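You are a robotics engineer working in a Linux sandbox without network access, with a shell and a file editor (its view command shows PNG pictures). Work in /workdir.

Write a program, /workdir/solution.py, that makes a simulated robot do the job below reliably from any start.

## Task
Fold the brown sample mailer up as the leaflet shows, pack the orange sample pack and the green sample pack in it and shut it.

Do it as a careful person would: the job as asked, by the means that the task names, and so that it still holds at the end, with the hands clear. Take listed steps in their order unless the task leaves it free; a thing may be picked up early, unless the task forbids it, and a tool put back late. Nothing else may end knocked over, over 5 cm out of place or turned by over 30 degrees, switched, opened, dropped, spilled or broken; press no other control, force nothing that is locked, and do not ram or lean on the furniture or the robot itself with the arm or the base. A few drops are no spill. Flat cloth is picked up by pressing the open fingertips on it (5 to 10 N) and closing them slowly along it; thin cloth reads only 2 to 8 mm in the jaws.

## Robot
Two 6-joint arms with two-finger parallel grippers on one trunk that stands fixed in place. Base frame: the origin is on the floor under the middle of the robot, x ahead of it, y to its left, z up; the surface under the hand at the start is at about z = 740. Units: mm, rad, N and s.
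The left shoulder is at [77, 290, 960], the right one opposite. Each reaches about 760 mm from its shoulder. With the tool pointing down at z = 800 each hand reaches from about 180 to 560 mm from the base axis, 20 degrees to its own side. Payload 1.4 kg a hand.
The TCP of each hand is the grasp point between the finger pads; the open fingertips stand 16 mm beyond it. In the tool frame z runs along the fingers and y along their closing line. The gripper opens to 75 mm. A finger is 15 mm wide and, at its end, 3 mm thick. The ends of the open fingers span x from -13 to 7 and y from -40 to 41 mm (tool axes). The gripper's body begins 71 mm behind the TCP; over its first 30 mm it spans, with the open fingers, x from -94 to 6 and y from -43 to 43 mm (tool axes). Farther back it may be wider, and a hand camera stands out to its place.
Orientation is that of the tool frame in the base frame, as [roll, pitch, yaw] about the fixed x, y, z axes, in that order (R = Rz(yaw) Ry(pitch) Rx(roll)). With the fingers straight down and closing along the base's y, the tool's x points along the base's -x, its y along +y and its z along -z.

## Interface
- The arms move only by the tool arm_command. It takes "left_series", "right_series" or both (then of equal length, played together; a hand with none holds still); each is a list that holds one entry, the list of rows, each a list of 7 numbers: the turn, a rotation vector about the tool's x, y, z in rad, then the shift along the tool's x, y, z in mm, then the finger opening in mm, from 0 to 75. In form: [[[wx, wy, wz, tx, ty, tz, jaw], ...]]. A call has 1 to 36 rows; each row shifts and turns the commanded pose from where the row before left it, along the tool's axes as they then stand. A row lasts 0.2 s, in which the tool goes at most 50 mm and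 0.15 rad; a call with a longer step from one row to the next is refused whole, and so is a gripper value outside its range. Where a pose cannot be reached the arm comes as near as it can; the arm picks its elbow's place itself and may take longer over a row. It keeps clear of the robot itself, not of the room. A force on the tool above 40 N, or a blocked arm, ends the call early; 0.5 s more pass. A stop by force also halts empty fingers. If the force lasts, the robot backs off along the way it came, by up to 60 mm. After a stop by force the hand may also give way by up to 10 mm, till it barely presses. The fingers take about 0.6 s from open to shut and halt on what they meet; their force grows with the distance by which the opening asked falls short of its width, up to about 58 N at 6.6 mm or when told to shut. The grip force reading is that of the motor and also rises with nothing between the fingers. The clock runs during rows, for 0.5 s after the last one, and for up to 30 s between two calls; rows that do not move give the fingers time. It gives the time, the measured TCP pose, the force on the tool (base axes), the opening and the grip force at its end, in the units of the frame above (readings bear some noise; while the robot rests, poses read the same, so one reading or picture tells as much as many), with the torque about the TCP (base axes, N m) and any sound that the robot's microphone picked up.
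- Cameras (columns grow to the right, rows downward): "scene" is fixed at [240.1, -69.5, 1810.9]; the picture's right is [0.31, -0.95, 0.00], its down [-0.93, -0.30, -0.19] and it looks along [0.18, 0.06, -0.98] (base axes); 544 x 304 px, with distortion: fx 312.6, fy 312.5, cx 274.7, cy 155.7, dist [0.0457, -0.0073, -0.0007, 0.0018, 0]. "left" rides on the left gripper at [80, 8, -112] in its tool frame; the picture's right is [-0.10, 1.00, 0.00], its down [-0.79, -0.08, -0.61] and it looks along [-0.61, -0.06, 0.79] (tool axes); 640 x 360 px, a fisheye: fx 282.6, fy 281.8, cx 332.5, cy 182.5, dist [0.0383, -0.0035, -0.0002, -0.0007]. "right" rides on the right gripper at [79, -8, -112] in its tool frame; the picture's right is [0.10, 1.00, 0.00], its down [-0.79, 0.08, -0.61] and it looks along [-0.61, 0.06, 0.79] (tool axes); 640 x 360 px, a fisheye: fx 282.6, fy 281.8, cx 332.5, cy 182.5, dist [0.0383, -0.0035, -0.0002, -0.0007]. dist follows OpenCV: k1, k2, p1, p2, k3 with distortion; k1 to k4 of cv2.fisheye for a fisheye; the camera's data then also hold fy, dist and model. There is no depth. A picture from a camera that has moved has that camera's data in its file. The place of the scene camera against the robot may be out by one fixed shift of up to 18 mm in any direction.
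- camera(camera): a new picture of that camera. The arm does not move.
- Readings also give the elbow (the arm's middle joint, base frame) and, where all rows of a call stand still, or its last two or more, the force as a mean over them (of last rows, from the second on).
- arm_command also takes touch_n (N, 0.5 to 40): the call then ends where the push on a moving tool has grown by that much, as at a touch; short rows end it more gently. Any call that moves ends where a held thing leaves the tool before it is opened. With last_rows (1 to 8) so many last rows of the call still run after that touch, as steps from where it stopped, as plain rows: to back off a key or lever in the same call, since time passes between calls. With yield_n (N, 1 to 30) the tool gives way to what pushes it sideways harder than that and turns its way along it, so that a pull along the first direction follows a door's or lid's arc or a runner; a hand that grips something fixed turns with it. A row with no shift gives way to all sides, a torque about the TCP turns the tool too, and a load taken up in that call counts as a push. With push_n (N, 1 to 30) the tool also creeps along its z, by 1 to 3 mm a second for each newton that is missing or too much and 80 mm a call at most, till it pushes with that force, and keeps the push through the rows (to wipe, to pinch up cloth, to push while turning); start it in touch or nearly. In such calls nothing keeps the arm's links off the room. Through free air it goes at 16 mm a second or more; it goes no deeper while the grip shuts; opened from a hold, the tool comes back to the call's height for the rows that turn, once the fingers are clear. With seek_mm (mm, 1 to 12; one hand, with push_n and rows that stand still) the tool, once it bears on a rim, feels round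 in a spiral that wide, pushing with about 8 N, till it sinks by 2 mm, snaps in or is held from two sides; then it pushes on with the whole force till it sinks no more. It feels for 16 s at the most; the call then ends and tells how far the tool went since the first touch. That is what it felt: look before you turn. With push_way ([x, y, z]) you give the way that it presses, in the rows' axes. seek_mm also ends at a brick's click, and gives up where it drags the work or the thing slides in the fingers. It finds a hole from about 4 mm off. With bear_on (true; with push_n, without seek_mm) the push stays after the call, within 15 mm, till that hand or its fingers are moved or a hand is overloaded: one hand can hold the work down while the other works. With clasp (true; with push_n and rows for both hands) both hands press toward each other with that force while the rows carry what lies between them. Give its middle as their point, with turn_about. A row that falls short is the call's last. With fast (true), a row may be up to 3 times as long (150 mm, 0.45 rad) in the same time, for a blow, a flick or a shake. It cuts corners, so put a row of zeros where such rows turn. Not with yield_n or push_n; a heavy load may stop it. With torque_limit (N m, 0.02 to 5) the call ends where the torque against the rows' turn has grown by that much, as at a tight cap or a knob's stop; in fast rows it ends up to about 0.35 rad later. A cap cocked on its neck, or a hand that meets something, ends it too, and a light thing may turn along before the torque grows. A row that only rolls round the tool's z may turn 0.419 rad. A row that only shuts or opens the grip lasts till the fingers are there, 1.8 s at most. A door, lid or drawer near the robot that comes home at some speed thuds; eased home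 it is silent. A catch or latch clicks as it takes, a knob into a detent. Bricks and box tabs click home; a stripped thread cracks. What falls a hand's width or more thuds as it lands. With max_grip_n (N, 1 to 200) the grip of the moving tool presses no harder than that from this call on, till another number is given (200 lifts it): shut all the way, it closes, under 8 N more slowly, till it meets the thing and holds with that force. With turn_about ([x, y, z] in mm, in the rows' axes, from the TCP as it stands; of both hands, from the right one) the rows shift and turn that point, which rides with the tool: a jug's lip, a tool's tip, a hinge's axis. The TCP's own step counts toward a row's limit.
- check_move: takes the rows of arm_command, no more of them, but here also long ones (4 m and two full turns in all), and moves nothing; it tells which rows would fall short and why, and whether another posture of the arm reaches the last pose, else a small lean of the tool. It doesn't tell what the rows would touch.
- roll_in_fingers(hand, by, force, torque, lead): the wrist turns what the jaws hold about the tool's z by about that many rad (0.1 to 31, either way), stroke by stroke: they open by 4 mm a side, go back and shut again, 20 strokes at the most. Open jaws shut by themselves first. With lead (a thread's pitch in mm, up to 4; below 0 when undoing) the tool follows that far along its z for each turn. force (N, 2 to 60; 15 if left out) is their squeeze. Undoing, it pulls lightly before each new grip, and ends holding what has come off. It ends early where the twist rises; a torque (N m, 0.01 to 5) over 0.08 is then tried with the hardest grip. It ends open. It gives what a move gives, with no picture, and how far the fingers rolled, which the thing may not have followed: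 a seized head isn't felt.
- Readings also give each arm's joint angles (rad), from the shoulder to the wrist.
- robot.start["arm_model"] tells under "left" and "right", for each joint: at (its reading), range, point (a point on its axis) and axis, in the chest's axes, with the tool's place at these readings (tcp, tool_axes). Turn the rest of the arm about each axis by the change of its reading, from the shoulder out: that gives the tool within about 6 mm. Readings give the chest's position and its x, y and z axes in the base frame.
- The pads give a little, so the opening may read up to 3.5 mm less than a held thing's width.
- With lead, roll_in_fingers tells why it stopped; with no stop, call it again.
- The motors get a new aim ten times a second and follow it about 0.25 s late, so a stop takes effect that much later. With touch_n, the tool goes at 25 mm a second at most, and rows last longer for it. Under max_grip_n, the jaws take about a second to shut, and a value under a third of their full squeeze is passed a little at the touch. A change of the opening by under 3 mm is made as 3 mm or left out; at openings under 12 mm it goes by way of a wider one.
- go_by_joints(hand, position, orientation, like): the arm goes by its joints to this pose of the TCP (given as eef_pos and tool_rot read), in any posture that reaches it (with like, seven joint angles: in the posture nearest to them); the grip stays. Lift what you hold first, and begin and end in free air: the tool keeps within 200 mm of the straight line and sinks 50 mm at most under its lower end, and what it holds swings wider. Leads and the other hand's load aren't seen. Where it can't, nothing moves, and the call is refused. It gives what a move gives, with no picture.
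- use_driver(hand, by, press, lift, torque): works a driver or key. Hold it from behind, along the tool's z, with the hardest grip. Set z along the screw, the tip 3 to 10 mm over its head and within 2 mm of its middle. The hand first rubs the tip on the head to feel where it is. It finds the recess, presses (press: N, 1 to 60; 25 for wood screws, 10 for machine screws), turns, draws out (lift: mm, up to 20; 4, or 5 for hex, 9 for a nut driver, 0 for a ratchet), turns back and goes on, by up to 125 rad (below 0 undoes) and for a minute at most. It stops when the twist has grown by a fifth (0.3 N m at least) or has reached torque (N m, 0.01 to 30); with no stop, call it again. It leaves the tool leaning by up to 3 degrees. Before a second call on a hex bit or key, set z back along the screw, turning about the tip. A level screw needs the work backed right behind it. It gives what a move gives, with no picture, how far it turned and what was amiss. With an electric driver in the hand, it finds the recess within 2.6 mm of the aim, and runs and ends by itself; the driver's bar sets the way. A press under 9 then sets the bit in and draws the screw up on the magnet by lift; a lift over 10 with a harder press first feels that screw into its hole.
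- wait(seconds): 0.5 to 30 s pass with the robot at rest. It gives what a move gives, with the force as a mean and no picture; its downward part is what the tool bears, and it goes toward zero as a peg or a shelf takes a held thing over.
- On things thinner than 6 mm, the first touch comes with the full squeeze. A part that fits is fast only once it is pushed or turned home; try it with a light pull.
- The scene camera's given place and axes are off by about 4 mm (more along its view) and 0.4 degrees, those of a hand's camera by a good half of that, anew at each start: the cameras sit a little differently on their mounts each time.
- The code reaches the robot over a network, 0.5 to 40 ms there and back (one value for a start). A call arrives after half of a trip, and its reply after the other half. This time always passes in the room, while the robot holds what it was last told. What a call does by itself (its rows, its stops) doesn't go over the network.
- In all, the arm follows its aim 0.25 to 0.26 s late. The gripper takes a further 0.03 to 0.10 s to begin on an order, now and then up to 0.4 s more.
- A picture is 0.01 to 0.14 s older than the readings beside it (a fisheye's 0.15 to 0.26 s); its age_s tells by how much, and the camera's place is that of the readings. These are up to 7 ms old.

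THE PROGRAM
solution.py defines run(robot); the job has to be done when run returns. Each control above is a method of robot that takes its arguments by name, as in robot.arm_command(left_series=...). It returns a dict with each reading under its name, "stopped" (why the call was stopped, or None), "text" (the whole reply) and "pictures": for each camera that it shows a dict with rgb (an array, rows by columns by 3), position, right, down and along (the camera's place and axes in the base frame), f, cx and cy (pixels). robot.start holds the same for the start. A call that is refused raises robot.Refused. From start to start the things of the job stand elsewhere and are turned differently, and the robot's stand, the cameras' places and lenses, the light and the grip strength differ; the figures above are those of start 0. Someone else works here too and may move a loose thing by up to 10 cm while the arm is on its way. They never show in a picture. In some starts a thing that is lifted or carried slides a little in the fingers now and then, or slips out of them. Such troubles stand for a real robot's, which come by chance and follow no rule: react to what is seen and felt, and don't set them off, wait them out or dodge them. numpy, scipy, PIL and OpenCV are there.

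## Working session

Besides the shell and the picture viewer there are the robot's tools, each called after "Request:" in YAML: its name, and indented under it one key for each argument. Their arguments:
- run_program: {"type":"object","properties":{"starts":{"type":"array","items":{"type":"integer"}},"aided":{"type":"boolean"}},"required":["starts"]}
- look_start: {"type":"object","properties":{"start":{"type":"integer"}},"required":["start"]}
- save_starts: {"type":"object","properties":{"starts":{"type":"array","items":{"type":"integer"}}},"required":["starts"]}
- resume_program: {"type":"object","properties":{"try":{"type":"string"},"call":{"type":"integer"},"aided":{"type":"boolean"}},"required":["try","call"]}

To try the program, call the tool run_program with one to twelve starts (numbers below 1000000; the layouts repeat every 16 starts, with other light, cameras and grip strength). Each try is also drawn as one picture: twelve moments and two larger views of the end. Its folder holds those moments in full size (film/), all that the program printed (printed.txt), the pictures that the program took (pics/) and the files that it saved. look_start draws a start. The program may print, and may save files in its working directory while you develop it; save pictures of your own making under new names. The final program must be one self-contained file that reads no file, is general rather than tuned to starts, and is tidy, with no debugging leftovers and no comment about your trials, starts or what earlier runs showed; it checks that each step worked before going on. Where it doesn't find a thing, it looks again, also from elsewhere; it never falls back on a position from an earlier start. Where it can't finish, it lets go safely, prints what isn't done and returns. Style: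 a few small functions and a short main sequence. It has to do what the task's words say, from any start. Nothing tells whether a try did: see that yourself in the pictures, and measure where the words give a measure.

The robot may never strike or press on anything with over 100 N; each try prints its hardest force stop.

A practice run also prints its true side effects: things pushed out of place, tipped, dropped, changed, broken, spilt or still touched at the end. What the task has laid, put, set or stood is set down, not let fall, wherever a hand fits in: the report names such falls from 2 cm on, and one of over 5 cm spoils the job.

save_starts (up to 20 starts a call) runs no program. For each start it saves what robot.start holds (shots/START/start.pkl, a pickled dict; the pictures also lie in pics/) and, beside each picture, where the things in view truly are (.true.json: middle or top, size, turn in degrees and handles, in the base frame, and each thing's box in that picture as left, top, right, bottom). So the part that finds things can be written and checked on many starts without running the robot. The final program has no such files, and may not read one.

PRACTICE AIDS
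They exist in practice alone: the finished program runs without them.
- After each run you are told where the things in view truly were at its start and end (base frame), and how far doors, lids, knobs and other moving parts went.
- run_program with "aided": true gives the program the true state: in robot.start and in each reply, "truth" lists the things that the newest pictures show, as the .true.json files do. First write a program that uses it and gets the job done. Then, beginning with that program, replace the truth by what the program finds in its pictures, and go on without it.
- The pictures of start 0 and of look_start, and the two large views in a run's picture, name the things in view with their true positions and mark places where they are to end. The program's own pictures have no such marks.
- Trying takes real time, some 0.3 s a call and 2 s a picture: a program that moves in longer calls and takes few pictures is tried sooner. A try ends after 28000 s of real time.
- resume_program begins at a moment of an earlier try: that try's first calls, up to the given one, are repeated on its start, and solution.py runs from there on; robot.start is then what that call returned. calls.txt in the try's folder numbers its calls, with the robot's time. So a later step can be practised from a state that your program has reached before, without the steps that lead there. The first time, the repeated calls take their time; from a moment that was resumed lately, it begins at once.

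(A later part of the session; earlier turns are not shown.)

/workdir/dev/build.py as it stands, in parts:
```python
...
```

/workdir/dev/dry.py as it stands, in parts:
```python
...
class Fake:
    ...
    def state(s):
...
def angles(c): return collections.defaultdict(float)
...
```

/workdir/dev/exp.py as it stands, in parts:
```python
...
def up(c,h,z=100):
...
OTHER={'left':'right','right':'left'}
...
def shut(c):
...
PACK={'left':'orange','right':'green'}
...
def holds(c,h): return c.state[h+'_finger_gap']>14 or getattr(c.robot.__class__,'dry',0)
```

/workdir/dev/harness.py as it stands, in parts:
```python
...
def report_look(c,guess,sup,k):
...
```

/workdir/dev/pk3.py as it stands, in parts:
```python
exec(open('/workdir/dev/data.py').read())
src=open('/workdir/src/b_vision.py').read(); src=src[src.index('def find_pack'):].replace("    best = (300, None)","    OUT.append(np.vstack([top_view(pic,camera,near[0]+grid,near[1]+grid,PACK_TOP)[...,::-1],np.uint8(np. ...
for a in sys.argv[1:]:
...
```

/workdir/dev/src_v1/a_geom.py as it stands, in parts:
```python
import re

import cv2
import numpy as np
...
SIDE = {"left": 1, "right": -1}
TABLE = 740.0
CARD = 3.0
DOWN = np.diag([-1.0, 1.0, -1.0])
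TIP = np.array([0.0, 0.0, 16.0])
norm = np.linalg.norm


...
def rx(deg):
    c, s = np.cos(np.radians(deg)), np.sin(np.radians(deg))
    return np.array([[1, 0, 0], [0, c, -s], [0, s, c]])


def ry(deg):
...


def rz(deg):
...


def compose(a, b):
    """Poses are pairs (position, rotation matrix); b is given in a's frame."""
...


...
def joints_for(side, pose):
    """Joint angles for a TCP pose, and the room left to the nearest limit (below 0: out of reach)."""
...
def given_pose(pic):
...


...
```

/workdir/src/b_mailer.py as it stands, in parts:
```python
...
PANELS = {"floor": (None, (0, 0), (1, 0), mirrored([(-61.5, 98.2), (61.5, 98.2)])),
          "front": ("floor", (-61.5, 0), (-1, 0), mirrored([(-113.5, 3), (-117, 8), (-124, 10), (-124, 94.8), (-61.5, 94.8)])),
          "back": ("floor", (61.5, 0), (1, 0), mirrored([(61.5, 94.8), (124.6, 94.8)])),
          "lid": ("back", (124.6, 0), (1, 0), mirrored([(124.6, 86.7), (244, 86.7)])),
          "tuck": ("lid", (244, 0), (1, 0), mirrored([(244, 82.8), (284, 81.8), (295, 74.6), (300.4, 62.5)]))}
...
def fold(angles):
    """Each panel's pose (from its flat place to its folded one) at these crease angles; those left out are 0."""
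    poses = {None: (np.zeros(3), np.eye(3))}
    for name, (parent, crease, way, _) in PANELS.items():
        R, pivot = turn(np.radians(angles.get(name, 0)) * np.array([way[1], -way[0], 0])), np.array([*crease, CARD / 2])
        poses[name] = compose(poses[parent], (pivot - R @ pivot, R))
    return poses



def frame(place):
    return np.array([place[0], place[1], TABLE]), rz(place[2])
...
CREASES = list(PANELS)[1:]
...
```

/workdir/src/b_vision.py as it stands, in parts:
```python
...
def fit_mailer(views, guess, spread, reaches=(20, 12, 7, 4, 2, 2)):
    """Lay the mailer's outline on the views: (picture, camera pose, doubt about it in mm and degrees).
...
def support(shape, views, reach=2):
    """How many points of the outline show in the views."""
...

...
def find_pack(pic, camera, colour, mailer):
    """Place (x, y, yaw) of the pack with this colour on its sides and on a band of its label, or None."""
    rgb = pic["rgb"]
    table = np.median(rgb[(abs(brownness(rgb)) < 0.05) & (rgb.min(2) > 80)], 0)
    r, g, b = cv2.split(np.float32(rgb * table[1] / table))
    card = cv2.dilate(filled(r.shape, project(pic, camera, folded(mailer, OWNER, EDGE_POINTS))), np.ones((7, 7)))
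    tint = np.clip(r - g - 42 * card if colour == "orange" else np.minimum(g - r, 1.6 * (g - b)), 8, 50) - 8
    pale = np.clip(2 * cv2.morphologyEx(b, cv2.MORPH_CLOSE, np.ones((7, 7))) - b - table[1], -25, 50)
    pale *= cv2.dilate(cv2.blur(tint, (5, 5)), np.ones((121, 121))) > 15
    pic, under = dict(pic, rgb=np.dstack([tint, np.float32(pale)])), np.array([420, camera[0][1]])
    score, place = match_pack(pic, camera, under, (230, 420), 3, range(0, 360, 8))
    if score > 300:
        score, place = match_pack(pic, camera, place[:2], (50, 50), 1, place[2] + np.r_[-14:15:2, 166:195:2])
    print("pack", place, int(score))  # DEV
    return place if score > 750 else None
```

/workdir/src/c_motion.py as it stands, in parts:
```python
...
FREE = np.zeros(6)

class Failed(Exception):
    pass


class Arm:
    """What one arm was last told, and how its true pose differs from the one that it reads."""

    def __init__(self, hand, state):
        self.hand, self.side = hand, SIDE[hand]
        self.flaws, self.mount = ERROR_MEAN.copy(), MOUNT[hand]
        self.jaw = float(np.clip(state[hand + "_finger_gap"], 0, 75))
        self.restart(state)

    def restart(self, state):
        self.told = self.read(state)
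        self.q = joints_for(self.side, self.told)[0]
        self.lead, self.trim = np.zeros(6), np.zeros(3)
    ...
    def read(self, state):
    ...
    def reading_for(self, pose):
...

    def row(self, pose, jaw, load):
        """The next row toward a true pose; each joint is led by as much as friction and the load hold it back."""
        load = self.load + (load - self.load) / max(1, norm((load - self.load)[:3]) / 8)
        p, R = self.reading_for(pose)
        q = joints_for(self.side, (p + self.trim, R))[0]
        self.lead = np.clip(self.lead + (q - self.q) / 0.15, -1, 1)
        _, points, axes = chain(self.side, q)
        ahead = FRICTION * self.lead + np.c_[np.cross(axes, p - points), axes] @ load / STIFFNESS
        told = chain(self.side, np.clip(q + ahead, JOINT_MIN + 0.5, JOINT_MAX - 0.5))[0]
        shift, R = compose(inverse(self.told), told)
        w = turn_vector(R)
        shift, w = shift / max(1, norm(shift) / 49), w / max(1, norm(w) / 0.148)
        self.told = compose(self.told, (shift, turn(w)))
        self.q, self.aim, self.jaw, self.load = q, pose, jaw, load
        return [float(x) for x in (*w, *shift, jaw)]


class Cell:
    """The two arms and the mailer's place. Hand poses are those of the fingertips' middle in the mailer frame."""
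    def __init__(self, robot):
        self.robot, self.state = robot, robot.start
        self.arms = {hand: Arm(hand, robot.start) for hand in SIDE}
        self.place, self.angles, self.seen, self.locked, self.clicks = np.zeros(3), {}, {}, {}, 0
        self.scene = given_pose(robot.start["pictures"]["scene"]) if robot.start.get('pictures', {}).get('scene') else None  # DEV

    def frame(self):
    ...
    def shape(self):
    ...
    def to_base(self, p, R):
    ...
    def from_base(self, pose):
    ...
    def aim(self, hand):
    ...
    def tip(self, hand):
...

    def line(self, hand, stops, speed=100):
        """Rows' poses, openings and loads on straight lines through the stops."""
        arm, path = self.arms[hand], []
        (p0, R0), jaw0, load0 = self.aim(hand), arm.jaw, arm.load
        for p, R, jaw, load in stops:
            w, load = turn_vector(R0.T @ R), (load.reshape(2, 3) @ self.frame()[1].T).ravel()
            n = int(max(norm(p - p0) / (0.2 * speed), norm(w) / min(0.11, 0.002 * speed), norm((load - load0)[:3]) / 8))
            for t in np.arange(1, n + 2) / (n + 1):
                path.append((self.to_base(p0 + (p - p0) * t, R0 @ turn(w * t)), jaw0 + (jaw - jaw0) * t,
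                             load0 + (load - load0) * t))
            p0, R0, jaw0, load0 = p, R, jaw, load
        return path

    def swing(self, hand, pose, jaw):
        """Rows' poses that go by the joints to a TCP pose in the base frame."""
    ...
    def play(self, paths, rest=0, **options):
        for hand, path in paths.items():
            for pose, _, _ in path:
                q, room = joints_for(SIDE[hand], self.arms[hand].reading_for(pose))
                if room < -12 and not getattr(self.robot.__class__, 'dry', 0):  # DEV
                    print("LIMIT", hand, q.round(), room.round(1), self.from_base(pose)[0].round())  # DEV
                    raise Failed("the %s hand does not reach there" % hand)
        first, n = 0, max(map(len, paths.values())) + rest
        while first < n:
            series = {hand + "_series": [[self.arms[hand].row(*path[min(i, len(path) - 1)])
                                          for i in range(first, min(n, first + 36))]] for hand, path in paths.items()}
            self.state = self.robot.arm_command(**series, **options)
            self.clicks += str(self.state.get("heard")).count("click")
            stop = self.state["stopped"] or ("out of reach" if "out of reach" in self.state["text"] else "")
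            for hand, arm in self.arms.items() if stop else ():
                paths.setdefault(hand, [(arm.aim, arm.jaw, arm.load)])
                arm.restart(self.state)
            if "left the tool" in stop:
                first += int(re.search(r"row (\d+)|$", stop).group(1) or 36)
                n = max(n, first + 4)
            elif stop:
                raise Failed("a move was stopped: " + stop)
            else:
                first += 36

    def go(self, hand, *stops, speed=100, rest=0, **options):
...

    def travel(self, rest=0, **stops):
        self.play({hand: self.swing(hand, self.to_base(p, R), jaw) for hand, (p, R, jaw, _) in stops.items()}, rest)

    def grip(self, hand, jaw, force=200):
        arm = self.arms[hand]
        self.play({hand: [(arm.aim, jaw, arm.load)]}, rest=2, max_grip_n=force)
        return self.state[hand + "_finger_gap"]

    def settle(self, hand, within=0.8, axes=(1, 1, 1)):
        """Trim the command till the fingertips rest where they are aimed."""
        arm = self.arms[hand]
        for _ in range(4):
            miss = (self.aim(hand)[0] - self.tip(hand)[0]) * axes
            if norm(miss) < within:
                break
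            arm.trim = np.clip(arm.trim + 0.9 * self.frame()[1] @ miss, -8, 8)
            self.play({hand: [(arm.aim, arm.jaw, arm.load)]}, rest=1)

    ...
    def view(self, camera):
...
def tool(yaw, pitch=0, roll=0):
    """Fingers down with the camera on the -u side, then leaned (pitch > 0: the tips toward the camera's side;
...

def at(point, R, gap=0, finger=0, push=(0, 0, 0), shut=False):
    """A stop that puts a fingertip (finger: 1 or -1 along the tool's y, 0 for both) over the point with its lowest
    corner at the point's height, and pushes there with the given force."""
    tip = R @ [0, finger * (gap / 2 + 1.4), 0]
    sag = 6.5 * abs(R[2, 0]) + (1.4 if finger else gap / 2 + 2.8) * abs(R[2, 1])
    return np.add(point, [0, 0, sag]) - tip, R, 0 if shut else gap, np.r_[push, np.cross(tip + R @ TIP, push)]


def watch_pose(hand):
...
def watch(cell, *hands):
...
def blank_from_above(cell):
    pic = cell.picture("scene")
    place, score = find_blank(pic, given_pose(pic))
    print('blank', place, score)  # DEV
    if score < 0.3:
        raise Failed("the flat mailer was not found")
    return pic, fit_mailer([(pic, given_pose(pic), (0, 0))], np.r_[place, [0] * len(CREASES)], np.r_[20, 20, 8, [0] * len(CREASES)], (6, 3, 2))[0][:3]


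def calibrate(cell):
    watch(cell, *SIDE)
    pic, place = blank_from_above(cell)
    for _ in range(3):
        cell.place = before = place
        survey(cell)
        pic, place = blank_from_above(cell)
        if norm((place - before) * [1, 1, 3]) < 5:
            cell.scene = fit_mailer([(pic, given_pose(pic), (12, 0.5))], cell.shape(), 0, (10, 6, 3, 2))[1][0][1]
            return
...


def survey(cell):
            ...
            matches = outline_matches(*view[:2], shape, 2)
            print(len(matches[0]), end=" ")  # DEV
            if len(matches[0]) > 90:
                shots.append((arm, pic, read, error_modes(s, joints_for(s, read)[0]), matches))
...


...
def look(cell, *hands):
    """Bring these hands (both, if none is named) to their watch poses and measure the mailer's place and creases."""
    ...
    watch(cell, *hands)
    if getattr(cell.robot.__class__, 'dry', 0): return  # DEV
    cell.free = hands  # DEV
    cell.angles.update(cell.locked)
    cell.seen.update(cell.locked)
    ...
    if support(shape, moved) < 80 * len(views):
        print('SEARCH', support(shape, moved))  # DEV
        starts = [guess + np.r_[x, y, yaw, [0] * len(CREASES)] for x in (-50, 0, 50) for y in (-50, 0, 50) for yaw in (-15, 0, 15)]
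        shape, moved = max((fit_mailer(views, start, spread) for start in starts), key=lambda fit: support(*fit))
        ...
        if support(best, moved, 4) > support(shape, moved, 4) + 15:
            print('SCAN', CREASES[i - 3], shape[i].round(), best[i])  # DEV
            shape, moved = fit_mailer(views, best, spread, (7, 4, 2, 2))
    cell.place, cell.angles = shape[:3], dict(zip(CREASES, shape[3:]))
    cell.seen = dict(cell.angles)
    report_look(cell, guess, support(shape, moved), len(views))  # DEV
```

```bash
cd /workdir && mkdir -p dev/v2 && cp src/*.py dev/exp.py dev/harness.py dev/build.py dev/dry.py dev/p.py dev/v2/ && cat > src/d_tray.py <<'E'

# ---------------------------------------------------------------- holding and shifting the mailer

def lift(cell, hand, z):
    (p, R), jaw = cell.aim(hand), cell.arms[hand].jaw
    cell.go(hand, free(p + UP, R, jaw), free([*p[:2], max(z, p[2])], R, jaw))


def pin(cell, hand, u, v, R, force, high):
    """Hold the floor down with the shut fingers."""
    cell.travel(**{hand: at([u, v, high], R)})
    cell.go(hand, at([u, v, 9], R), at([u, v, 4], R), at([u, v, CARD], R, push=-force * UP))


def clamp(cell, hand):
    """Take hold of the finished side wall."""
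    s, R = SIDE[hand], tool(0, -50)
    cell.travel(**{hand: at([-20, 200 * s, 110], R, 40)})
    cell.go(hand, at([-30, 95 * s, 90], R, 40), at([-18, 95 * s, 30], R, 40), rest=1)
    check(cell.grip(hand, 0, 25) > 5, "the side wall is not in the jaws")
    cell.go(hand, at([-18, 95 * s, 30], R, push=-5 * UP))


def unclamp(cell, hand):
    s, R = SIDE[hand], tool(0, -44)
    cell.go(hand, free(*cell.aim(hand)))
    cell.grip(hand, 34)
    cell.go(hand, at([-14, 95 * s, 78], R, 34), at([-14, 220 * s, 92], R, 34))
    watch(cell, hand)


def steady(cell, hand):
    """Have this hand hold the mailer while the other works, unless it does so already."""
    if cell.aim(hand)[0][2] < 45:
        return
    if hand + " outer" in cell.locked:
        clamp(cell, hand)
    else:
        pin(cell, hand, 0, 25 * SIDE[hand], tool(-85 * SIDE[hand], -30), 22, 100)


def slide(cell, goal):
    """Slide the mailer under the fingertips of both hands, which run ahead by as much as it has been seen to lag."""
    lag = {1: 9, -1: 9}

    def spot(place, s):
        return compose(frame(place), (spots[s], DOWN))[0]

    def touch(s, z, force=0, t=0):
        ahead = cell.frame()[1].T @ ways[s] * lag[s] * t * (force > 0)
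        return at(spots[s] + z * UP + ahead, tool(-90 * s - start[2] - move[2] * t, -15), push=-force * UP)

    for _ in range(6):
        start, move = cell.place, goal - cell.place
        if norm(move * [1, 0.8, 3]) < 7:
            return
        spots = {s: rz(-move[2] / 2 - start[2]) @ [0, 100 * s, 0] for s in lag}
        ways = {s: spot(goal, s) - spot(start, s) for s in lag}
        ways = {s: way / max(norm(way), 4) for s, way in ways.items()}
        cell.travel(**{hand: touch(s, 60) for hand, s in SIDE.items()})
        cell.go_both(lambda s: [touch(s, 12)])
        cell.go_both(lambda s: [touch(s, 4), touch(s, CARD, 5)], speed=30)
        paths = {hand: [] for hand in SIDE}
        for t in np.linspace(0, 1, int(norm(move * [1, 1, 2]) / 8) + 6):
            cell.place = start + move * t
            for hand, s in SIDE.items():
                paths[hand].append((cell.to_base(*touch(s, CARD, 5, t)[:2]), 0, cell.arms[hand].load))
        cell.play(paths, rest=1)
        cell.go_both(lambda s: [touch(s, 8, 0, 1), touch(s, 60, 0, 1)])
        look(cell)
        for s in lag:
            lag[s] = np.clip(lag[s] + 0.7 * (spot(goal, s) - spot(cell.place, s)) @ ways[s], 2, 25)
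    check(norm((goal - cell.place) * [1, 0.8, 3]) < 14, "the mailer does not come to its place")


def lay_blank(cell):
    """Bring the blank square in front of the robot and measure the arms on it there."""
    slide(cell, FLAT_PLACE)
    calibrate(cell)


# ---------------------------------------------------------------- folding the tray
# The card springs back by about two fifths, so whatever has to stand by itself is bent well beyond upright.

def pinch_up(cell, hand, name, crease, length, yaw, pitch, top):
    """Start a crease: grip the flat panel from its edge to just behind the crease, press down and roll the hand."""
    way, crease = np.r_[PANELS[name][2], 0.0], np.r_[crease, 0.0]
    outer, jaw = int(np.sign(tool(yaw)[:, 1] @ way)), min(75, length + 12)
    R = tool(yaw, pitch, -3 * outer)

    def rolled(roll):
        behind = np.interp(roll, [0, top], [9, 2])
        stop = at(crease - way * (behind + 1.5) + CARD * UP, tool(yaw, pitch - max(roll, 0) * 0.3, outer * roll),
                  length + behind - roll / 20, -outer, -24 * UP)
        return stop._replace(jaw=length + behind - 3 - roll / 15)

    cell.travel(**{hand: at(crease + way * (length + 8) + 80 * UP, R, jaw, outer)})
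    cell.go(hand, at(crease + way * (length + 8) + 4 * UP, R, jaw, outer), max_grip_n=200)
    cell.settle(hand, 1)
    cell.go(hand, at(crease + way * (length + 7), R, jaw, outer),
            at(crease + way * (length + 1.5), R, jaw, outer, -2 * UP), speed=15)
    cell.go(hand, at(crease + way * (length - jaw - 1.5) + CARD * UP, R, jaw, -outer, -24 * UP), speed=25)
    cell.go(hand, rolled(-3)._replace(jaw=length + 6), rest=2, max_grip_n=16)
    for half in (0, top / 2):
        cell.go(hand, *map(rolled, np.linspace(half, half + top / 2, 4)), speed=40)
    cell.go(hand, rolled(top)._replace(load=rolled(top).load / 3))
    cell.go(hand, at(crease - way * 3 + 4 * UP, rolled(top).R, 75, -outer), rest=2, max_grip_n=200)
    cell.go(hand, at(crease + way * length / 2 + 70 * UP, R, 75))
    cell.angles[name] = top - 25
    look(cell)


def start_side(cell, hand):
    """Turn up the end of the side strip, so that a finger gets under it."""
    pinch_up(cell, hand, hand + " inner", (-10, 168 * SIDE[hand]), 59.8, 0, -8, 40)
    check(cell.angles[hand + " inner"] > 10, "the side strip still lies flat")


def overbend(cell, hand, stop, end, angle, top, flex, most):
    """Follow an end wall's arc to the top angle, pushing the harder the more the hand lags, and let the crease set."""
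    force = 6
    for _ in range(30):
        cell.go(hand, stop(angle, force), speed=40)
        lag = (cell.aim(hand)[0] - cell.tip(hand)[0]) @ [-end * sin(angle), 0, cos(angle)] + flex * force
        if angle == top and (lag < 2 or force >= most):
            break
        force = np.clip(force + np.interp(angle, [110, 150], [0.25, 0.5]) * np.clip(lag, -6, 10), 3, most)
        angle = min(top, angle + 10 * (lag < 8))
    cell.go(hand, stop(angle, force * 0.6))
    cell.wait(7)


def under_lid(a, jaw=26, v=70, back=None, lag=8):
    """The left hand's open fingers around the lid's left edge, when the lid points at a degrees."""
    R = tool(0, -9 - (v - 70) / 7 + np.interp(a, [60, 140], [0, 8]), -np.interp(a, [50, 110, 140], [81, 68, 66]))
    R, back = R @ rz(max(a - lag, 3)), back or a
    return free([61.5 + 63 * cos(back) + 77 * cos(a), v, 63 * sin(back) + 77 * sin(a)] - R @ [6.5, jaw / 2, 0], R, jaw)


def holding_lid(back, a, jaw=0, force=0):
    """The left hand's fingers on the lid, pushing the back wall's top along its arc."""
    up_lid, push = 77 * np.array([cos(a), 0, sin(a)]), force * np.array([-sin(back), 0, cos(back)])
    R = ry(-a) @ tool(0, 28, -90)
    return Stop(up_lid + [61.5 + 63 * cos(back), 68, 1.5 + 63 * sin(back)], R, jaw,
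                np.r_[push, np.cross(R @ TIP - up_lid, push)])


def take_lid(cell):
    """Press the turned-up front wall down, which tips the blank; catch the lid, hold the floor and raise the lid."""
    def press(u, z, roll, jaw, finger, force):
        return at([u, -15, z], tool(90, -25, roll), jaw, finger, -force * UP)

    cell.travel(right=press(-106, 80, -12, 75, 1, 0))
    cell.go("right", press(-106, 30, -12, 75, 1, 0), press(-106, 12, -12, 75, 1, 3), press(-106, 3, -12, 75, 1, 12), speed=50)
    cell.travel(left=under_lid(25, 75, 185))
    cell.go("left", under_lid(4.5, 75, 170), under_lid(4.5, 75), speed=80)
    cell.go("left", under_lid(22), speed=60)
    cell.go("right", press(-30, 3, 0, 75, -1, 18), press(-30, 3, 14, 75, -1, 22), speed=40)
    cell.go("right", press(-30, 3, 14, 20, -1, 22), press(-30, 3, -2, 20, -1, 22), speed=20)
    cell.go("left", *map(under_lid, range(25, 81, 5)), speed=90)
    cell.go("left", holding_lid(80, 87, 14), speed=40)
    cell.angles["back"] = 5
    check(cell.grip("left", 0, 45) > 0.8, "the lid is not in the jaws")


def raise_back(cell):
    for _ in range(3):
        if cell.angles["front"] < 17:
            pinch_up(cell, "right", "front", (-61.5, 35), 62.5, 90, -14, 45)
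    check(cell.angles["front"] > 15, "the front wall still lies flat")
    take_lid(cell)
    cell.angles.update({"back": 85, "lid": -41, "left back ear": -45, "right back ear": -45})
    overbend(cell, "left", lambda back, force: holding_lid(back, np.interp(back, [80, 105, 150], [87, 76, 80]), 0, force),
             end=1, angle=88, top=164, flex=0.25, most=24)
    cell.go("left", *[holding_lid(back, 80) for back in range(154, 93, -5)], speed=60)
    cell.grip("left", 40)
    cell.go("left", under_lid(72, 50, 70, 94, 0), under_lid(50, 60, 70, 94, 0), under_lid(50, 60, 190, 94, 0))
    lift(cell, "right", 70)
    look(cell)
    check(cell.angles["back"] > 68, "the back wall does not stand")


def behind_front(a, force=5, off=0):
    """The right hand's fingertips under or behind the front wall, pushing it up."""
    upright = np.clip((a - 60) / 40, 0, 1)
    r, outward = 62 - 12 * upright, np.interp(a, [10, 15, 35, 60, 110, 130], [-2, -6, -6, 0, 0, 1])
    z = 1.5 + r * sin(a) - 14 * (1 - upright) - (2 + off) * cos(a) * upright
    push = [force * sin(a) - outward * cos(a), 0, (force * cos(a) + outward * sin(a)) * np.clip((a - 15) / 15, 0, 1)]
    return at([-61.5 - r * cos(a) - (4 + off) * sin(a), -25, max(1, z)], tool(90, -43, -12), push=push)


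def raise_front(cell):
    slide(cell, WORK_PLACE)
    if cell.angles["front"] < 6:
        pinch_up(cell, "right", "front", (-61.5, 35), 62.5, 90, -14, 35)
    R, pinning = behind_front(0).R, tool(-90, -44)
    cell.travel(right=at([-135, -25, 70], R), left=at([20, 220, 130], tool(-45, -35)))
    pin(cell, "left", 14, 8, pinning, 26, 80)
    cell.go("left", at([14, 8, CARD], pinning, push=(-3, 0, -26)))
    cell.go("right", at([-131, -25, 10], R))
    cell.go("right", at([-131, -25, 2], R), *map(behind_front, range(10, 46, 5)), speed=40)
    cell.angles.update({"front": 88, "left front ear": -24, "right front ear": -24})
    cell.go("right", *map(behind_front, range(50, 121, 5)), speed=50)
    overbend(cell, "right", behind_front, end=-1, angle=121, top=156, flex=0.15, most=17)
    cell.go("right", *[behind_front(a, 0, 8) for a in range(145, 75, -10)], speed=80)
    lift(cell, "right", 100)
    look(cell, "right")
    check(cell.angles["front"] > 70, "the front wall does not stand")


def behind_ear(s, end, a, r=42, off=0, dv=0, z=None):
    """Shut fingers behind an ear (end: 1 back, -1 front) that is turned in by a degrees, r from its crease."""
    lean = np.interp(a, [-40, -5, 35, 100, 150], [3, 17, 17, -15, -24] if end > 0 else [0, 16, 16, 0, 0])
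    yaw = np.interp(a, [20, 100], [93, 82]) if end > 0 else 76
    R = ry(end * lean) @ tool(yaw * s, np.interp(a, [-40, 0, 90], [40, 36, 32]))
    point = [end * (61.5 - r * sin(a) + (off + 4) * cos(a)), s * (94.8 + dv + r * cos(a) + (off + 1.5) * sin(a)),
             z or np.interp(a, [-40, 0, 70, 160], [34, 24, 30, 16])]
    return free(point - R @ [6.5, 0, 0], R)


def fold_ear(cell, hand, end):
    s = SIDE[hand]
    behind = partial(behind_ear, s, end)
    outside = behind(-55, 62, dv=45)
    cell.travel(**{hand: at([outside.p[0] * 0.7, 230 * s, 130], tool(20 * s, 5))})
    cell.travel(**{hand: outside.moved(30 * UP)})
    cell.go(hand, behind(-65, 62, dv=20), behind(-65, 62, dv=-12), behind(-45, 56, dv=-18), behind(-20, 56, dv=-18), speed=70)
    cell.go(hand, *[behind(a, np.interp(a, [30, 70], [38, 42])) for a in np.linspace(0, 162, 28)], speed=50, rest=3)
    cell.wait(5)
    cell.go(hand, *[behind(a, off=3, z=16) for a in (130, 110, 90, 70)], behind(60, dv=60, z=50))


def fold_ears(cell, hand):
    if cell.aim(hand)[0][2] < 45:
        lift(cell, hand, 110)
        look(cell)
    steady(cell, OTHER[hand])
    look(cell, hand)
    for end, name in ((-1, hand + " front ear"), (1, hand + " back ear")):
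        for _ in range(2):
            if cell.angles[name] < 70:
                cell.angles[name] = 90
                fold_ear(cell, hand, end)
                look(cell, hand)
        check(cell.angles[name] > 70, "the %s does not stay in" % name)


def draw_ends_together(cell):
    """Squeeze the tops of the two left ears toward each other, which draws both end walls inward."""
    R = tool(86, 50)

    def astride(z, jaw, force=0):
        return at([2, 72, z], R, jaw, push=-force * UP)

    cell.travel(left=at([0, 170, 90], R, 72))
    cell.go("left", at([0, 150, 85], R, 72), astride(80, 72))
    cell.go("left", astride(66, 72), astride(58, 72, 5), speed=30)
    cell.go("left", astride(55, 56, 8), astride(52, 38, 9), speed=8, rest=1)
    cell.go("left", astride(80, 38), at([0, 170, 110], R))
    cell.angles.update(front=90, back=90)


def ease_end_out(cell, end):
    """Push an end wall that leans inward to just beyond upright."""
    def inside(u, z=52):
        return free([end * u, 54, z], tool(76, 20))

    cell.travel(left=at([0, 170, 110], tool(76, 20)))
    cell.go("left", inside(10, 100), inside(40, 90), inside(44))
    cell.go("left", inside(48), speed=20)
    cell.settle("left", 0.7)
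    cell.go("left", inside(56), speed=15, rest=1)
    cell.go("left", inside(45), inside(20, 100), at([0, 170, 120], tool(60, 20)))


def square_ends(cell):
    """The inner walls only go down between end walls that stand upright or lean out a little."""
    for _ in range(5):
        low, high = sorted([cell.angles["front"], cell.angles["back"]])
        if low > 85 and high < 90.3:
            return
        cell.travel(left=at([0, 230, 130], tool(20, 5)))
        if low < 85:
            draw_ends_together(cell)
        else:
            ease_end_out(cell, 1 if high == cell.angles["back"] else -1)
        look(cell, "left")
    check(all(84 < cell.angles[end] < 91 for end in ("front", "back")), "the end walls are not upright")


def raise_side(cell, hand):
    """Get the shut fingers under the end of the side strip and swing it upright."""
    s = SIDE[hand]

    def under(a, r):
        R = tool(0, np.interp(a, [40, 90], [-22, -47]), -s * np.interp(a, [0, 30, 90], [47, 50, 30]))
        return at([np.interp(a, [40, 90], [-3, 17]), s * (101 + r * cos(a)), r * sin(a)], R)

    cell.travel(**{hand: under(30, 165)})
    cell.go(hand, under(6, 150))
    cell.go(hand, under(0.8, 140), speed=40)
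    cell.settle(hand, 1)
    cell.go(hand, under(0.9, 122), speed=40)
    cell.go(hand, *[under(a, np.interp(a, [5, 30, 90], [119, 112, 108])) for a in (*range(5, 85, 10), 87)], speed=80)


def roll_side(cell, hand):
    """The inner finger (at v, z) rolls the strip over the ears while the outer one (at w) backs the outer wall."""
    s = SIDE[hand]
    way = [(81, 111, 101, 28), (69, 107, 107, 27), (60, 99, 112, 25), (52, 89, 114, 23), (47, 78, 113, 22), (46, 64, 112, 20),
           (48, 49, 110, 16), (55, 35, 104, 12), (66, 25, 102, 6), (78, 21, 102, 2), (87, 20, 100, 0)]
    cell.go(hand, *[at([20, s * v, z], tool(0, -47, -roll * s), (w - v) / cos(roll), -s) for v, z, w, roll in way],
            speed=50, rest=1)


def lock_tabs(cell, hand):
    """With the fingers astride the wall, the gripper's body presses its top down till the tabs click into the floor.
    The fingers keep the inner wall over the slots, so lightly that it can still slide."""
    s, clicks = SIDE[hand], cell.clicks

    def astride(z, force, jaw, outward=0):
        return Stop(np.array([24, (101 - max(jaw, 10) / 2) * s, z]), tool(0, -47), jaw, np.r_[0, outward * s, -force, 0, 0, 0.0])

    def press(jaw, enough, outward=0):
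        for i in range(12):
            cell.go(hand, astride(max(10, 13.7 - 0.6 * i), 2.5 + 2 * i, jaw, outward), speed=20, rest=2)
            if cell.clicks > clicks or i and cell.pressure(hand) > enough:
                return

    cell.go(hand, astride(16, 0, 13), astride(14, 2, 19), speed=20, max_grip_n=200)
    press(19, 23)
    for squeeze in (3, 4, 2, 5, 3, 6, 4, 8, 3, 5):
        cell.go(hand, astride(17, 0, 14), speed=20)
        cell.go(hand, astride(17, 0, 0), rest=8, max_grip_n=squeeze)
        cell.go(hand, astride(16, 0, 0, 8), speed=20, rest=3)
        check(cell.gap(hand) > 6, "the side wall is not in the jaws")
        if cell.state[hand + "_grasp_force"] < 15:
            press(0, 26, 8)
        if cell.clicks > clicks:
            break
    check(cell.clicks > clicks, "the tabs do not click")
    cell.go(hand, astride(12.5, 6, 14), rest=2)
    cell.go(hand, astride(9, 3, 14))
    cell.go(hand, astride(9, 3, 0), rest=2, max_grip_n=25)


def close_side(cell, hand):
    if cell.aim(hand)[0][2] < 45:
        lift(cell, hand, 110)
    steady(cell, OTHER[hand])
    look(cell, hand)
    check(cell.angles[hand + " outer"] < 25, "the side wall is half rolled and loose")
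    cell.angles[hand + " outer"] = 20
    raise_side(cell, hand)
    roll_side(cell, hand)
    lock_tabs(cell, hand)
    cell.locked.update({hand + " outer": 90, hand + " rim": 88, hand + " inner": 91, hand + " front ear": 90, hand + " back ear": 90})
    cell.angles.update(cell.locked)


def release_tray(cell):
    for hand in ("right", "left"):
        if cell.aim(hand)[0][2] < 45:
            cell.go(hand, free(*cell.aim(hand)).moved(9 * UP), speed=20)
            unclamp(cell, hand)
    look(cell)
E
cat > src/e_packs.py <<'E'

# ---------------------------------------------------------------- the packs (each hand has the one on its side)

def see_pack(cell, hand):
    """Place (u, v, yaw) of the hand's pack, if its camera shows it."""
    found = find_pack(*cell.view(hand)[:2], PACK[hand], cell.shape())
    if found is not None:
        return np.r_[(found[:2] - cell.place[:2]) @ cell.frame()[1][:2, :2], (found[2] - cell.place[2]) % 180]


def seek_pack(cell, hand):
    for x, y, pitch in ((340, 370, -10), (300, 330, 10), (380, 300, -25), (330, 480, 0), (350, 200, 0)):
        pose = np.array([x, y * SIDE[hand], TABLE + 225]), tool(0, pitch)
        cell.play({hand: cell.swing(hand, pose, 75)}, rest=3, max_grip_n=200)
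        pack = see_pack(cell, hand)
        if pack is not None:
            return pack
    raise Failed("the %s pack is not to be seen" % PACK[hand])


def holds_pack(cell, hand):
    return cell.arms[hand].jaw == 0 and cell.gap(hand) > 25


def in_tray(pack):
    return pack is not None and abs(pack[0]) < 48 and abs(pack[1]) < 70


def take_pack(cell, hand, pack):
    """Close in on the pack, seeing it anew on the way, and grip it across. Gives the hand's pitch."""
    def around(R, back):
        return at(np.r_[pack[:2], 5] + R @ [back / 5, 0, -back], R, 75)

    def merit(choice):
        room = min(8, *(cell.room(hand, around(choice[0], b)) for b in (0, 90)))
        return room - 0.01 * norm(choice[0] - cell.aim(hand)[1]) * (back < 80)

    back = 80
    for _ in range(10):
        R, pitch = max(((tool(pack[2] + half, pitch, roll), pitch)
                        for roll in (0, -12, 12) for pitch in (-25, -10, 5, 20) for half in (0, 180)), key=merit)
        cell.travel(**{hand: around(R, back)}, rest=3)
        before, pack = pack, see_pack(cell, hand)
        if pack is None:
            lift(cell, hand, 110)
            pack, back = seek_pack(cell, hand), 80
        elif norm(pack[:2] - before[:2]) > 15 or abs(sin(pack[2] - before[2])) > 0.15:
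            back = 80
        elif back > 30:
            back = 30
        else:
            cell.go(hand, around(R, 0), speed=50)
            cell.settle(hand, 1.5)
            cell.grip(hand, 0, 10)
            if holds_pack(cell, hand):
                return pitch
            cell.grip(hand, 75)
            back = 80
    raise Failed("the %s pack cannot be gripped" % PACK[hand])


def put_aside(cell, hand, pitch, high):
    """Carry the held pack clear of the folding and set it down. Tells whether it stayed in the fingers."""
    p, R = cell.from_base((np.r_[ASIDE[hand], 800], tool(0, pitch)))
    lift(cell, hand, high)
    cell.go(hand, at([*p[:2], high], R))
    held = holds_pack(cell, hand)
    if held:
        cell.go(hand, at([*p[:2], 5], R), speed=40, rest=1)
        cell.grip(hand, 70)
    lift(cell, hand, 70)
    watch(cell, hand)
    return held


def clear_pack(cell, hand):
    pitch = take_pack(cell, hand, seek_pack(cell, hand))
    check(put_aside(cell, hand, pitch, 22), "the pack slipped")


def lower_pack(cell, hand, over):
    """Set the held pack down across the tray: the orange one at the back, the green one before it."""
    s = SIDE[hand]
    cell.travel(**{hand: over(-10, 100, v=230 * s)})
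    cell.go(hand, over(0, 95), over(20 * s, 80, -15 * s))
    u, lean = (28, -15) if s > 0 else (-13, 0)
    for stop in [over(27 * s, z, -15 * s) for z in (40, 24, 13)] + [over(u, 9 - lean / 4, lean)]:
        if holds_pack(cell, hand) and cell.pressure(hand) < 9:
            cell.go(hand, stop, speed=40, rest=1)
    if holds_pack(cell, hand):
        cell.grip(hand, 50)
    (p, R), jaw = cell.aim(hand), cell.arms[hand].jaw
    cell.go(hand, free([p[0] - R[0, 2] * 0.7 * (98 - p[2]), 0, 98], R, jaw))


def stow_pack(cell, hand):
    def over(u, z, lean=0, v=0, jaw=0):
        return at([u, v, z], ry(lean) @ tool(-90 * s, pitch))._replace(jaw=jaw)

    s, pack = SIDE[hand], seek_pack(cell, hand)
    if not in_tray(pack):
        pitch = take_pack(cell, hand, pack)
        lift(cell, hand, 93)
        if holds_pack(cell, hand):
            lower_pack(cell, hand, over)
            cell.go(hand, over(0, 110, v=70 * s, jaw=75), rest=3)
            pack = see_pack(cell, hand)
            cell.go(hand, over(-10, 110, v=230 * s, jaw=75))
    look(cell)
    check(in_tray(pack), "the %s pack is not in the tray" % PACK[hand])


def clear_front(cell):
    """Slide back a pack that lies where the tuck flap has to go down."""
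    R = ry(-10) @ tool(90, -25)
    for hand in ("left", "right", "right"):
        pack = see_pack(cell, hand)
        if pack is None or abs(pack[0]) > 60 or abs(pack[1]) > 70:
            continue
        edge = pack[0] - 50 * abs(cos(pack[2])) - 22.5 * abs(sin(pack[2]))
        if edge < -47:
            u, to = pack[0] + 5, pack[0] + 5 - 38 - edge
            cell.travel(right=at([u - 25, -110, 120], R))
            cell.go("right", at([u - 12, -20, 85], R), at([u - 2, 0, 32], R))
            cell.go("right", at([u, 0, 22], R, push=-2 * UP), at([to, 0, 22], R, push=(2, 0, -2)), speed=25, rest=1)
            cell.go("right", at([to, 0, 30], R), at([-40, -20, 85], R), at([-50, -110, 120], R))
            look(cell)
E
cat > src/f_lid.py <<'E'

# ---------------------------------------------------------------- the lid
# a is the direction in which the lid points: 0 away from the robot, 90 up, 180 shut.

def lid_direction(cell):
    return cell.angles["back"] + cell.angles["lid"]


def on_lid(a, along, v, inward=0):
    return np.array([62.5 + along * cos(a) - inward * sin(a), v, 64.6 + along * sin(a) + inward * cos(a)])


def shift_tray(cell, place):
    """Slide the tray by the wall that the left hand holds."""
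    stop = free(*cell.aim("left"))
    cell.place = place
    cell.go("left", stop, speed=40, rest=2)


def holding_tuck(a, t, jaw=0, v=-62):
    """The right hand's fingers on the tuck flap, which points at t degrees."""
    return free(on_lid(a, 119.4 + 36 * cos(t - a), v, 36 * sin(t - a)), ry(-t) @ tool(0, 25, 90), jaw)


def bend_tuck(cell):
    """Bend the tuck flap in and draw the lid upright by it."""
    clamp(cell, "left")
    shift_tray(cell, TUCK_PLACE)
    look(cell, "right")
    a = lid_direction(cell)
    t = max(90, a + cell.angles["tuck"])
    around = holding_tuck(a, a + cell.angles["tuck"], 55)._replace(R=holding_tuck(a, t).R)
    cell.travel(right=around.moved([0, -90, 20]))
    cell.go("right", around.moved([0, -40, 0]), around)
    cell.go("right", holding_tuck(a, t, 8), speed=30)
    check(cell.grip("right", 0, 15) > 0.8, "the tuck flap is not in the jaws")
    cell.angles.update(tuck=60, lid=0)
    cell.go("right", *[holding_tuck(a, bent) for bent in np.linspace(t, 168, 12)], speed=60)
    cell.wait(4)
    cell.go("right", *[holding_tuck(raised, 165) for raised in np.linspace(a, 108, 8)], speed=60, rest=12)
    cell.grip("right", 55)
    cell.go("right", holding_tuck(96, 158, 55, -170))
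    shift_tray(cell, LID_PLACE)
    unclamp(cell, "left")
    look(cell)
    check(cell.angles["tuck"] > 35 and lid_direction(cell) > 75, "the tuck flap does not stay bent")


def holding_wing(s, a, w, jaw=0, out=36):
    return free(on_lid(a, 62, s * (86.7 + out * cos(w)), out * sin(w)), ry(-a) @ rx(s * max(w, 14)) @ tool(0, 18, -90 * s), jaw)


def around_wing(s, a, v, jaw, inward):
    """One finger behind the lid, the other before the wing."""
    return free(on_lid(a, 65, s * v, inward - jaw / 2), ry(-a) @ tool(0, 20, -90 * s), jaw)


def take_wings(cell, a, hands):
    w = {SIDE[hand]: cell.angles[hand + " wing"] for hand in hands}
    cell.travel(**{hand: holding_wing(SIDE[hand], a, w[SIDE[hand]], 50, 110) for hand in hands})
    cell.go_both(lambda s: [holding_wing(s, a, w[s], 50)], hands)
    cell.go_both(lambda s: [holding_wing(s, a, w[s], 12)], hands, rest=1)
    cell.go_both(lambda s: [holding_wing(s, a, max(w[s], 14))], hands, rest=2, max_grip_n=15)
    check(all(cell.gap(hand) > 0.8 for hand in hands), "a wing is not in the jaws")
    cell.go_both(lambda s: [holding_wing(s, a, bent) for bent in (30, 45, 30, 20)], hands, speed=70)


def turn_wing_in(cell, hand, a):
    s = SIDE[hand]
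    cell.angles[hand + " wing"] = 66
    cell.go(hand, *[holding_wing(s, a, w) for w in np.linspace(20, 118, 14)], speed=70)
    cell.wait(4)
    cell.go(hand, *[holding_wing(s, a, w) for w in np.linspace(118, 66, 6)])
    cell.grip(hand, 24)
    cell.go(hand, holding_wing(s, a, 66, 24, 75), holding_wing(s, a, 40, 24, 80), around_wing(s, a, 130, 60, 25))


def bend_wings(cell):
    """Turn each wing in as far as the wrist goes, then squeeze it toward the lid; the other hand holds the lid."""
    a, flat = lid_direction(cell), [hand for hand in SIDE if cell.angles[hand + " wing"] < 45]
    if flat:
        take_wings(cell, a, flat)
    for hand, s in SIDE.items():
        around = partial(around_wing, s, a)
        if hand in flat:
            turn_wing_in(cell, hand, a)
        else:
            cell.travel(**{hand: around(170, 60, 25)})
        cell.go(hand, around(110, 60, 25))
        cell.angles[hand + " wing"] = 90
        cell.go(hand, around(75, 55, 27), around(66, 33, 30), around(55, 28, 26), around(52, 19, 17.5), speed=40, rest=2)
    cell.wait(6)
    cell.go_both(lambda s: [around_wing(s, a, 60, 34, 30), around_wing(s, a, 90, 40, 32), around_wing(s, a, 150, 40, 30)])
    look(cell)
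    check(all(cell.angles[hand + " wing"] > 78 for hand in SIDE), "a wing does not stay in")


def across(front, rear, lean=0, push=0):
    """The right hand's fingertips at two points of the mailer's middle plane."""
    R = ry(np.degrees(np.arctan2(front[2] - rear[2], rear[0] - front[0])) + lean) @ tool(90, -40)
    gap = norm(front - rear)
    return Stop(front - R[:, 1] * gap / 2 + 3.5 * UP, R, gap, np.r_[-push * UP, 0, 0, 0])


def over_tuck_crease(a, tuck, wider=0, push=0):
    """One fingertip on the tuck flap and one on the lid: their distance sets the flap's angle."""
    def on_tuck(t):
        return on_lid(a, 119.4 + down * cos(t) + 1.5 * sin(t), -5, down * sin(t) - 1.5 * cos(t))

    down, spanned = np.interp(a, [95, 120, 150], [32, 38, 36]), tuck if a > 99 else 108
    rear = on_lid(a, np.interp(a, [90, 120, 150], [99, 90, 84]), -5, -1.5)
    stop = across(on_tuck(spanned), rear, -wider / 3 - max(0, 110 - a) / 3, push)
    return stop.moved(on_tuck(tuck) - on_tuck(spanned) - stop.R[:, 1] * wider / 2)._replace(jaw=stop.jaw + wider)


def lead_tuck_in(cell):
    """Swing the lid down with the flap curled in, till the flap's edge is behind the front wall."""
    a, backing = lid_direction(cell), ry(15) @ tool(-88, -40)
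    check(a < 106, "the lid is neither open nor shut")
    a = min(a, 99)
    cell.travel(right=at([20, -180, 215], tool(90, -35), 60), left=at([70, 190, 120], backing))
    above = over_tuck_crease(a, 45, 22)
    cell.go("right", above.moved([-30, -60, 22]), above.moved([8, 0, 22]))
    cell.go("right", *[over_tuck_crease(a, *grip) for grip in ((45, 22), (65, 18), (80, 8), (90, 0))], speed=40)
    cell.angles.update(lid=90, tuck=90)
    cell.go("right", *[over_tuck_crease(b, 90) for b in ((a + 100) / 2, *range(100, 131, 5))], speed=30)
    cell.go("left", at([115, 40, 60], backing), at([105, -8, 35], backing))
    cell.go("left", at([68, -8, 35], backing, push=(-3, 0, 0)), speed=40)
    cell.go("right", over_tuck_crease(135, 118), over_tuck_crease(140, 118), speed=40)
    cell.go("right", over_tuck_crease(145, 118), over_tuck_crease(150, 116), speed=30)
    cell.go("right", over_tuck_crease(156, 114, push=2), over_tuck_crease(161, 110, push=3), speed=30, rest=1)
    for b, front in ((163, (-58, 75)), (167, (-64, 92)), (174, (-64, 88))):
        cell.go("right", across(np.array([front[0], -5, front[1]]), on_lid(b, 84, -5, -1.5), push=3), speed=30)
    cell.go("left", at([80, -8, 35], backing), speed=30)
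    cell.go("left", at([105, 30, 50], backing), at([70, 190, 120], backing))


def shut_lid(cell):
    R = tool(90, -30)
    if lid_direction(cell) < 150:
        clear_front(cell)
        lead_tuck_in(cell)
    cell.go("right", at([-48, -5, 100], R, cell.arms["right"].jaw), at([-42, 0, 86], R), speed=50)
    for z, force in ((74, 3), (67, 5), (66, 8), (66, 11)):
        if cell.pressure("right") < 20:
            cell.go("right", at([-42, 0, z], R, push=-force * UP), speed=30, rest=2)
    height = cell.tip("right")[0][2]
    lift(cell, "right", 120)
    look(cell)
    check(height < 67 and cell.angles["lid"] > 78 and cell.angles["tuck"] > 60, "the lid does not go down flush")


# ---------------------------------------------------------------- the job

def let_go(cell):
    """Set down a pack that is still held, free both hands and bring them up."""
    for hand, arm in cell.arms.items():
        for _ in range(2):
            try:
                if cell.pitch_on_pack[hand] is not None and holds_pack(cell, hand):
                    put_aside(cell, hand, cell.pitch_on_pack[hand], 100)
                p, R = cell.tip(hand)
                if norm(arm.aim[0] - watch_pose(hand)[0]) > 30:
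                    jaw = min(75, cell.gap(hand) + 20 * (cell.gap(hand) > 0.8))
                    cell.go(hand, free(p + 3 * UP, R, jaw), rest=2, max_grip_n=200)
                    cell.go(hand, free(p + (85 * UP if p[2] < 70 else -80 * R[:, 2]), R, jaw))
                    watch(cell, hand)
                break
            except (Failed, cell.robot.Refused) as trouble:
                print("While letting go:", trouble)


def persist(cell, step, *args):
    """Every step ends with its own check. After a miss: let go, look again and do it from the state that shows."""
    for attempt in range(4):
        try:
            if attempt and step is not calibrate:
                look(cell)
            step(cell, *args)
            return True
        except (Failed, cell.robot.Refused) as trouble:
            print("Trouble:", trouble)
            let_go(cell)
    return False


STEPS = [("find the blank", calibrate),
         ("move the orange pack aside", clear_pack, "left"),
         ("move the green pack aside", clear_pack, "right"),
         ("lay the blank square", lay_blank),
         ("turn up the left strip's end", start_side, "left"),
         ("turn up the right strip's end", start_side, "right"),
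         ("raise the back wall", raise_back),
         ("raise the front wall", raise_front),
         ("fold the right ears in", fold_ears, "right"),
         ("fold the left ears in", fold_ears, "left"),
         ("square the end walls", square_ends),
         ("roll and lock the left wall", close_side, "left"),
         ("roll and lock the right wall", close_side, "right"),
         ("let the tray stand", release_tray),
         ("pack the orange pack", stow_pack, "left"),
         ("pack the green pack", stow_pack, "right"),
         ("bend the tuck flap", bend_tuck),
         ("bend the lid's wings", bend_wings),
         ("shut the lid", shut_lid)]


def run(robot):
    cell = Cell(robot)
    for i, (what, *step) in enumerate(STEPS):
        if not persist(cell, *step):
            print("Not done:", "; ".join(rest[0] for rest in STEPS[i:]))
            return
        print("Done:", what)
E
python3 - <<'E'
import re
def sub(f,*pairs):
    s=open(f).read()
    for a,b in pairs:
        assert s.count(a)==1,(f,a,s.count(a)); s=s.replace(a,b)
    open(f,'w').write(s)
sub('src/a_geom.py',('import re\n\n','''"""Fold a mailer up from its flat blank, put two sample packs in it and shut it."""
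import re
from collections import namedtuple
from functools import partial

'''),('TABLE = 740.0\n','OTHER = {"left": "right", "right": "left"}\nPACK = {"left": "orange", "right": "green"}\nTABLE = 740.0\n'),
('TIP = np.array([0.0, 0.0, 16.0])\nnorm = np.linalg.norm\n','''UP = np.array([0.0, 0.0, 1.0])
TIP = np.array([0.0, 0.0, 16.0])
# Where the work is brought (x, y, yaw) so that both arms reach around it, and where the packs wait meanwhile.
FLAT_PLACE, WORK_PLACE, TUCK_PLACE, LID_PLACE = np.array([[356.0, 0, 0], [386, 0, 0], [388, 5, -2], [376, 0, -1]])
ASIDE = {"left": (360.0, 440.0), "right": (400.0, -385.0)}
norm = np.linalg.norm


def sin(deg):
    return np.sin(np.radians(deg))


def cos(deg):
    return np.cos(np.radians(deg))
'''))
s=open('src/a_geom.py').read().replace('np.cos(np.radians(deg)), np.sin(np.radians(deg))','cos(deg), sin(deg)'); open('src/a_geom.py','w').write(s)
sub('src/b_vision.py',('    print("pack", place, int(score))  # DEV\n',''))
sub('src/b_mailer.py',('    return poses\n\n\n\n','    return poses\n\n\n'))
sub('src/c_motion.py',
('''class Failed(Exception):
    pass
''','''class Failed(Exception):
    pass


def check(good, trouble):
    if not good:
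        raise Failed(trouble)


class Stop(namedtuple("Stop", "p R jaw load")):
    """A point of a hand's way, in the mailer frame: the fingertips' middle, the tool's axes, the opening, and the
    force and torque (N, N mm) that the hand is to exert there."""

    def moved(self, shift):
        return self._replace(p=self.p + shift)
'''),
('''if robot.start.get('pictures', {}).get('scene') else None  # DEV\n''','''\n        self.pitch_on_pack = dict.fromkeys(SIDE)\n'''),
('''given_pose(robot.start["pictures"]["scene"]) \n''','''given_pose(robot.start["pictures"]["scene"])\n'''),
('''    def line(self, hand''','''    def gap(self, hand):
        return self.state[hand + "_finger_gap"]

    def pressure(self, hand):
        return self.state[hand + "_wrist_force"][2]

    def room(self, hand, stop):
        return self.arms[hand].room(self.to_base(stop.p, stop.R))

    def line(self, hand'''),
('''    def row(self, pose''','''    def room(self, pose):
        return joints_for(self.side, self.reading_for(pose))[1]

    def row(self, pose'''),
('''        for hand, path in paths.items():
            for pose, _, _ in path:
                q, room = joints_for(SIDE[hand], self.arms[hand].reading_for(pose))
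                if room < -12 and not getattr(self.robot.__class__, 'dry', 0):  # DEV
                    print("LIMIT", hand, q.round(), room.round(1), self.from_base(pose)[0].round())  # DEV
                    raise Failed("the %s hand does not reach there" % hand)
''','''        """Send the hands along their paths. Card that slides off the pads ends a call; the rest is then sent anew."""
        for hand, path in paths.items():
            check(all(self.arms[hand].room(pose) > -12 for pose, _, _ in path), "the %s hand does not reach there" % hand)
'''),
('''    def travel(self''','''    def go_both(self, stops_of_side, hands=SIDE, speed=100, rest=0, **options):
        self.play({hand: self.line(hand, stops_of_side(SIDE[hand]), speed) for hand in hands}, rest, **options)

    def travel(self'''),
('''        return self.state[hand + "_finger_gap"]

    def settle(self, hand, within=0.8, axes=(1, 1, 1)):''','''        return self.gap(hand)

    def wait(self, seconds):
        self.state = self.robot.wait(seconds=seconds)

    def settle(self, hand, within):'''),
('miss = (self.aim(hand)[0] - self.tip(hand)[0]) * axes','miss = self.aim(hand)[0] - self.tip(hand)[0]'),
('def at(point, R, gap=0, finger=0, push=(0, 0, 0), shut=False):','def free(point, R, jaw=0):\n    return Stop(np.array(point, float), R, jaw, FREE)\n\n\ndef at(point, R, gap=0, finger=0, push=(0, 0, 0)):'),
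('    return np.add(point, [0, 0, sag]) - tip, R, 0 if shut else gap, np.r_[push, np.cross(tip + R @ TIP, push)]\n\n','    return Stop(np.add(point, sag * UP) - tip, R, gap, np.r_[push, np.cross(tip + R @ TIP, push)])\n\n\n# ---------------------------------------------------------------- measuring\n'),
('''    print('blank', place, score)  # DEV
    if score < 0.3:
        raise Failed("the flat mailer was not found")
    return pic, fit_mailer([(pic, given_pose(pic), (0, 0))], np.r_[place, [0] * len(CREASES)], np.r_[20, 20, 8, [0] * len(CREASES)], (6, 3, 2))[0][:3]
''','''    check(score > 0.3, "the flat mailer is not to be seen")
    flat = np.zeros(len(CREASES))
    return pic, fit_mailer([(pic, given_pose(pic), (0, 0))], np.r_[place, flat], np.r_[20, 20, 8, flat], (6, 3, 2))[0][:3]
'''),
('''def calibrate(cell):
    watch''','''def calibrate(cell):
    """Find the flat blank and measure arms and cameras on it; once more if it has been moved meanwhile."""
    cell.angles, cell.seen = dict.fromkeys(CREASES, 0), {}
    watch'''),
('            print(len(matches[0]), end=" ")  # DEV\n',''),
("    if getattr(cell.robot.__class__, 'dry', 0): return  # DEV\n    cell.free = hands  # DEV\n",''),
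("        print('SEARCH', support(shape, moved))  # DEV\n",''),
("            print('SCAN', CREASES[i - 3], shape[i].round(), best[i])  # DEV\n",''),
("    report_look(cell, guess, support(shape, moved), len(views))  # DEV\n",''))
sub('src/e_packs.py',('''    return cell.arms[hand].jaw == 0 and cell.gap(hand) > 25''','''    return cell.arms[hand].jaw == 0 and cell.gap(hand) > 16'''),
('''                return pitch\n''','''                cell.pitch_on_pack[hand] = pitch\n                return\n'''),(' and grip it across. Gives the hand\'s pitch.',' and grip it across.'),
('def put_aside(cell, hand, pitch, high)','def put_aside(cell, hand, high)'),('tool(0, pitch)))\n    lift','tool(0, cell.pitch_on_pack[hand])))\n    lift'),
('''    pitch = take_pack(cell, hand, seek_pack(cell, hand))
    check(put_aside(cell, hand, pitch, 22)''','''    take_pack(cell, hand, seek_pack(cell, hand))
    check(put_aside(cell, hand, 22)'''),('tool(-90 * s, pitch))','tool(-90 * s, cell.pitch_on_pack[hand]))'),('        pitch = take_pack(cell, hand, pack)','        take_pack(cell, hand, pack)'))
sub('src/f_lid.py',('''                if cell.pitch_on_pack[hand] is not None and holds_pack(cell, hand):
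                    put_aside(cell, hand, cell.pitch_on_pack[hand], 100)''','''                if holds_pack(cell, hand) and cell.gap(hand) > 35:
                    put_aside(cell, hand, 100)'''))
sub('src/c_motion.py',('dict.fromkeys(SIDE)','dict.fromkeys(SIDE, 0)'))
E
grep -n DEV src/*.py
```

```text
(no output)
```

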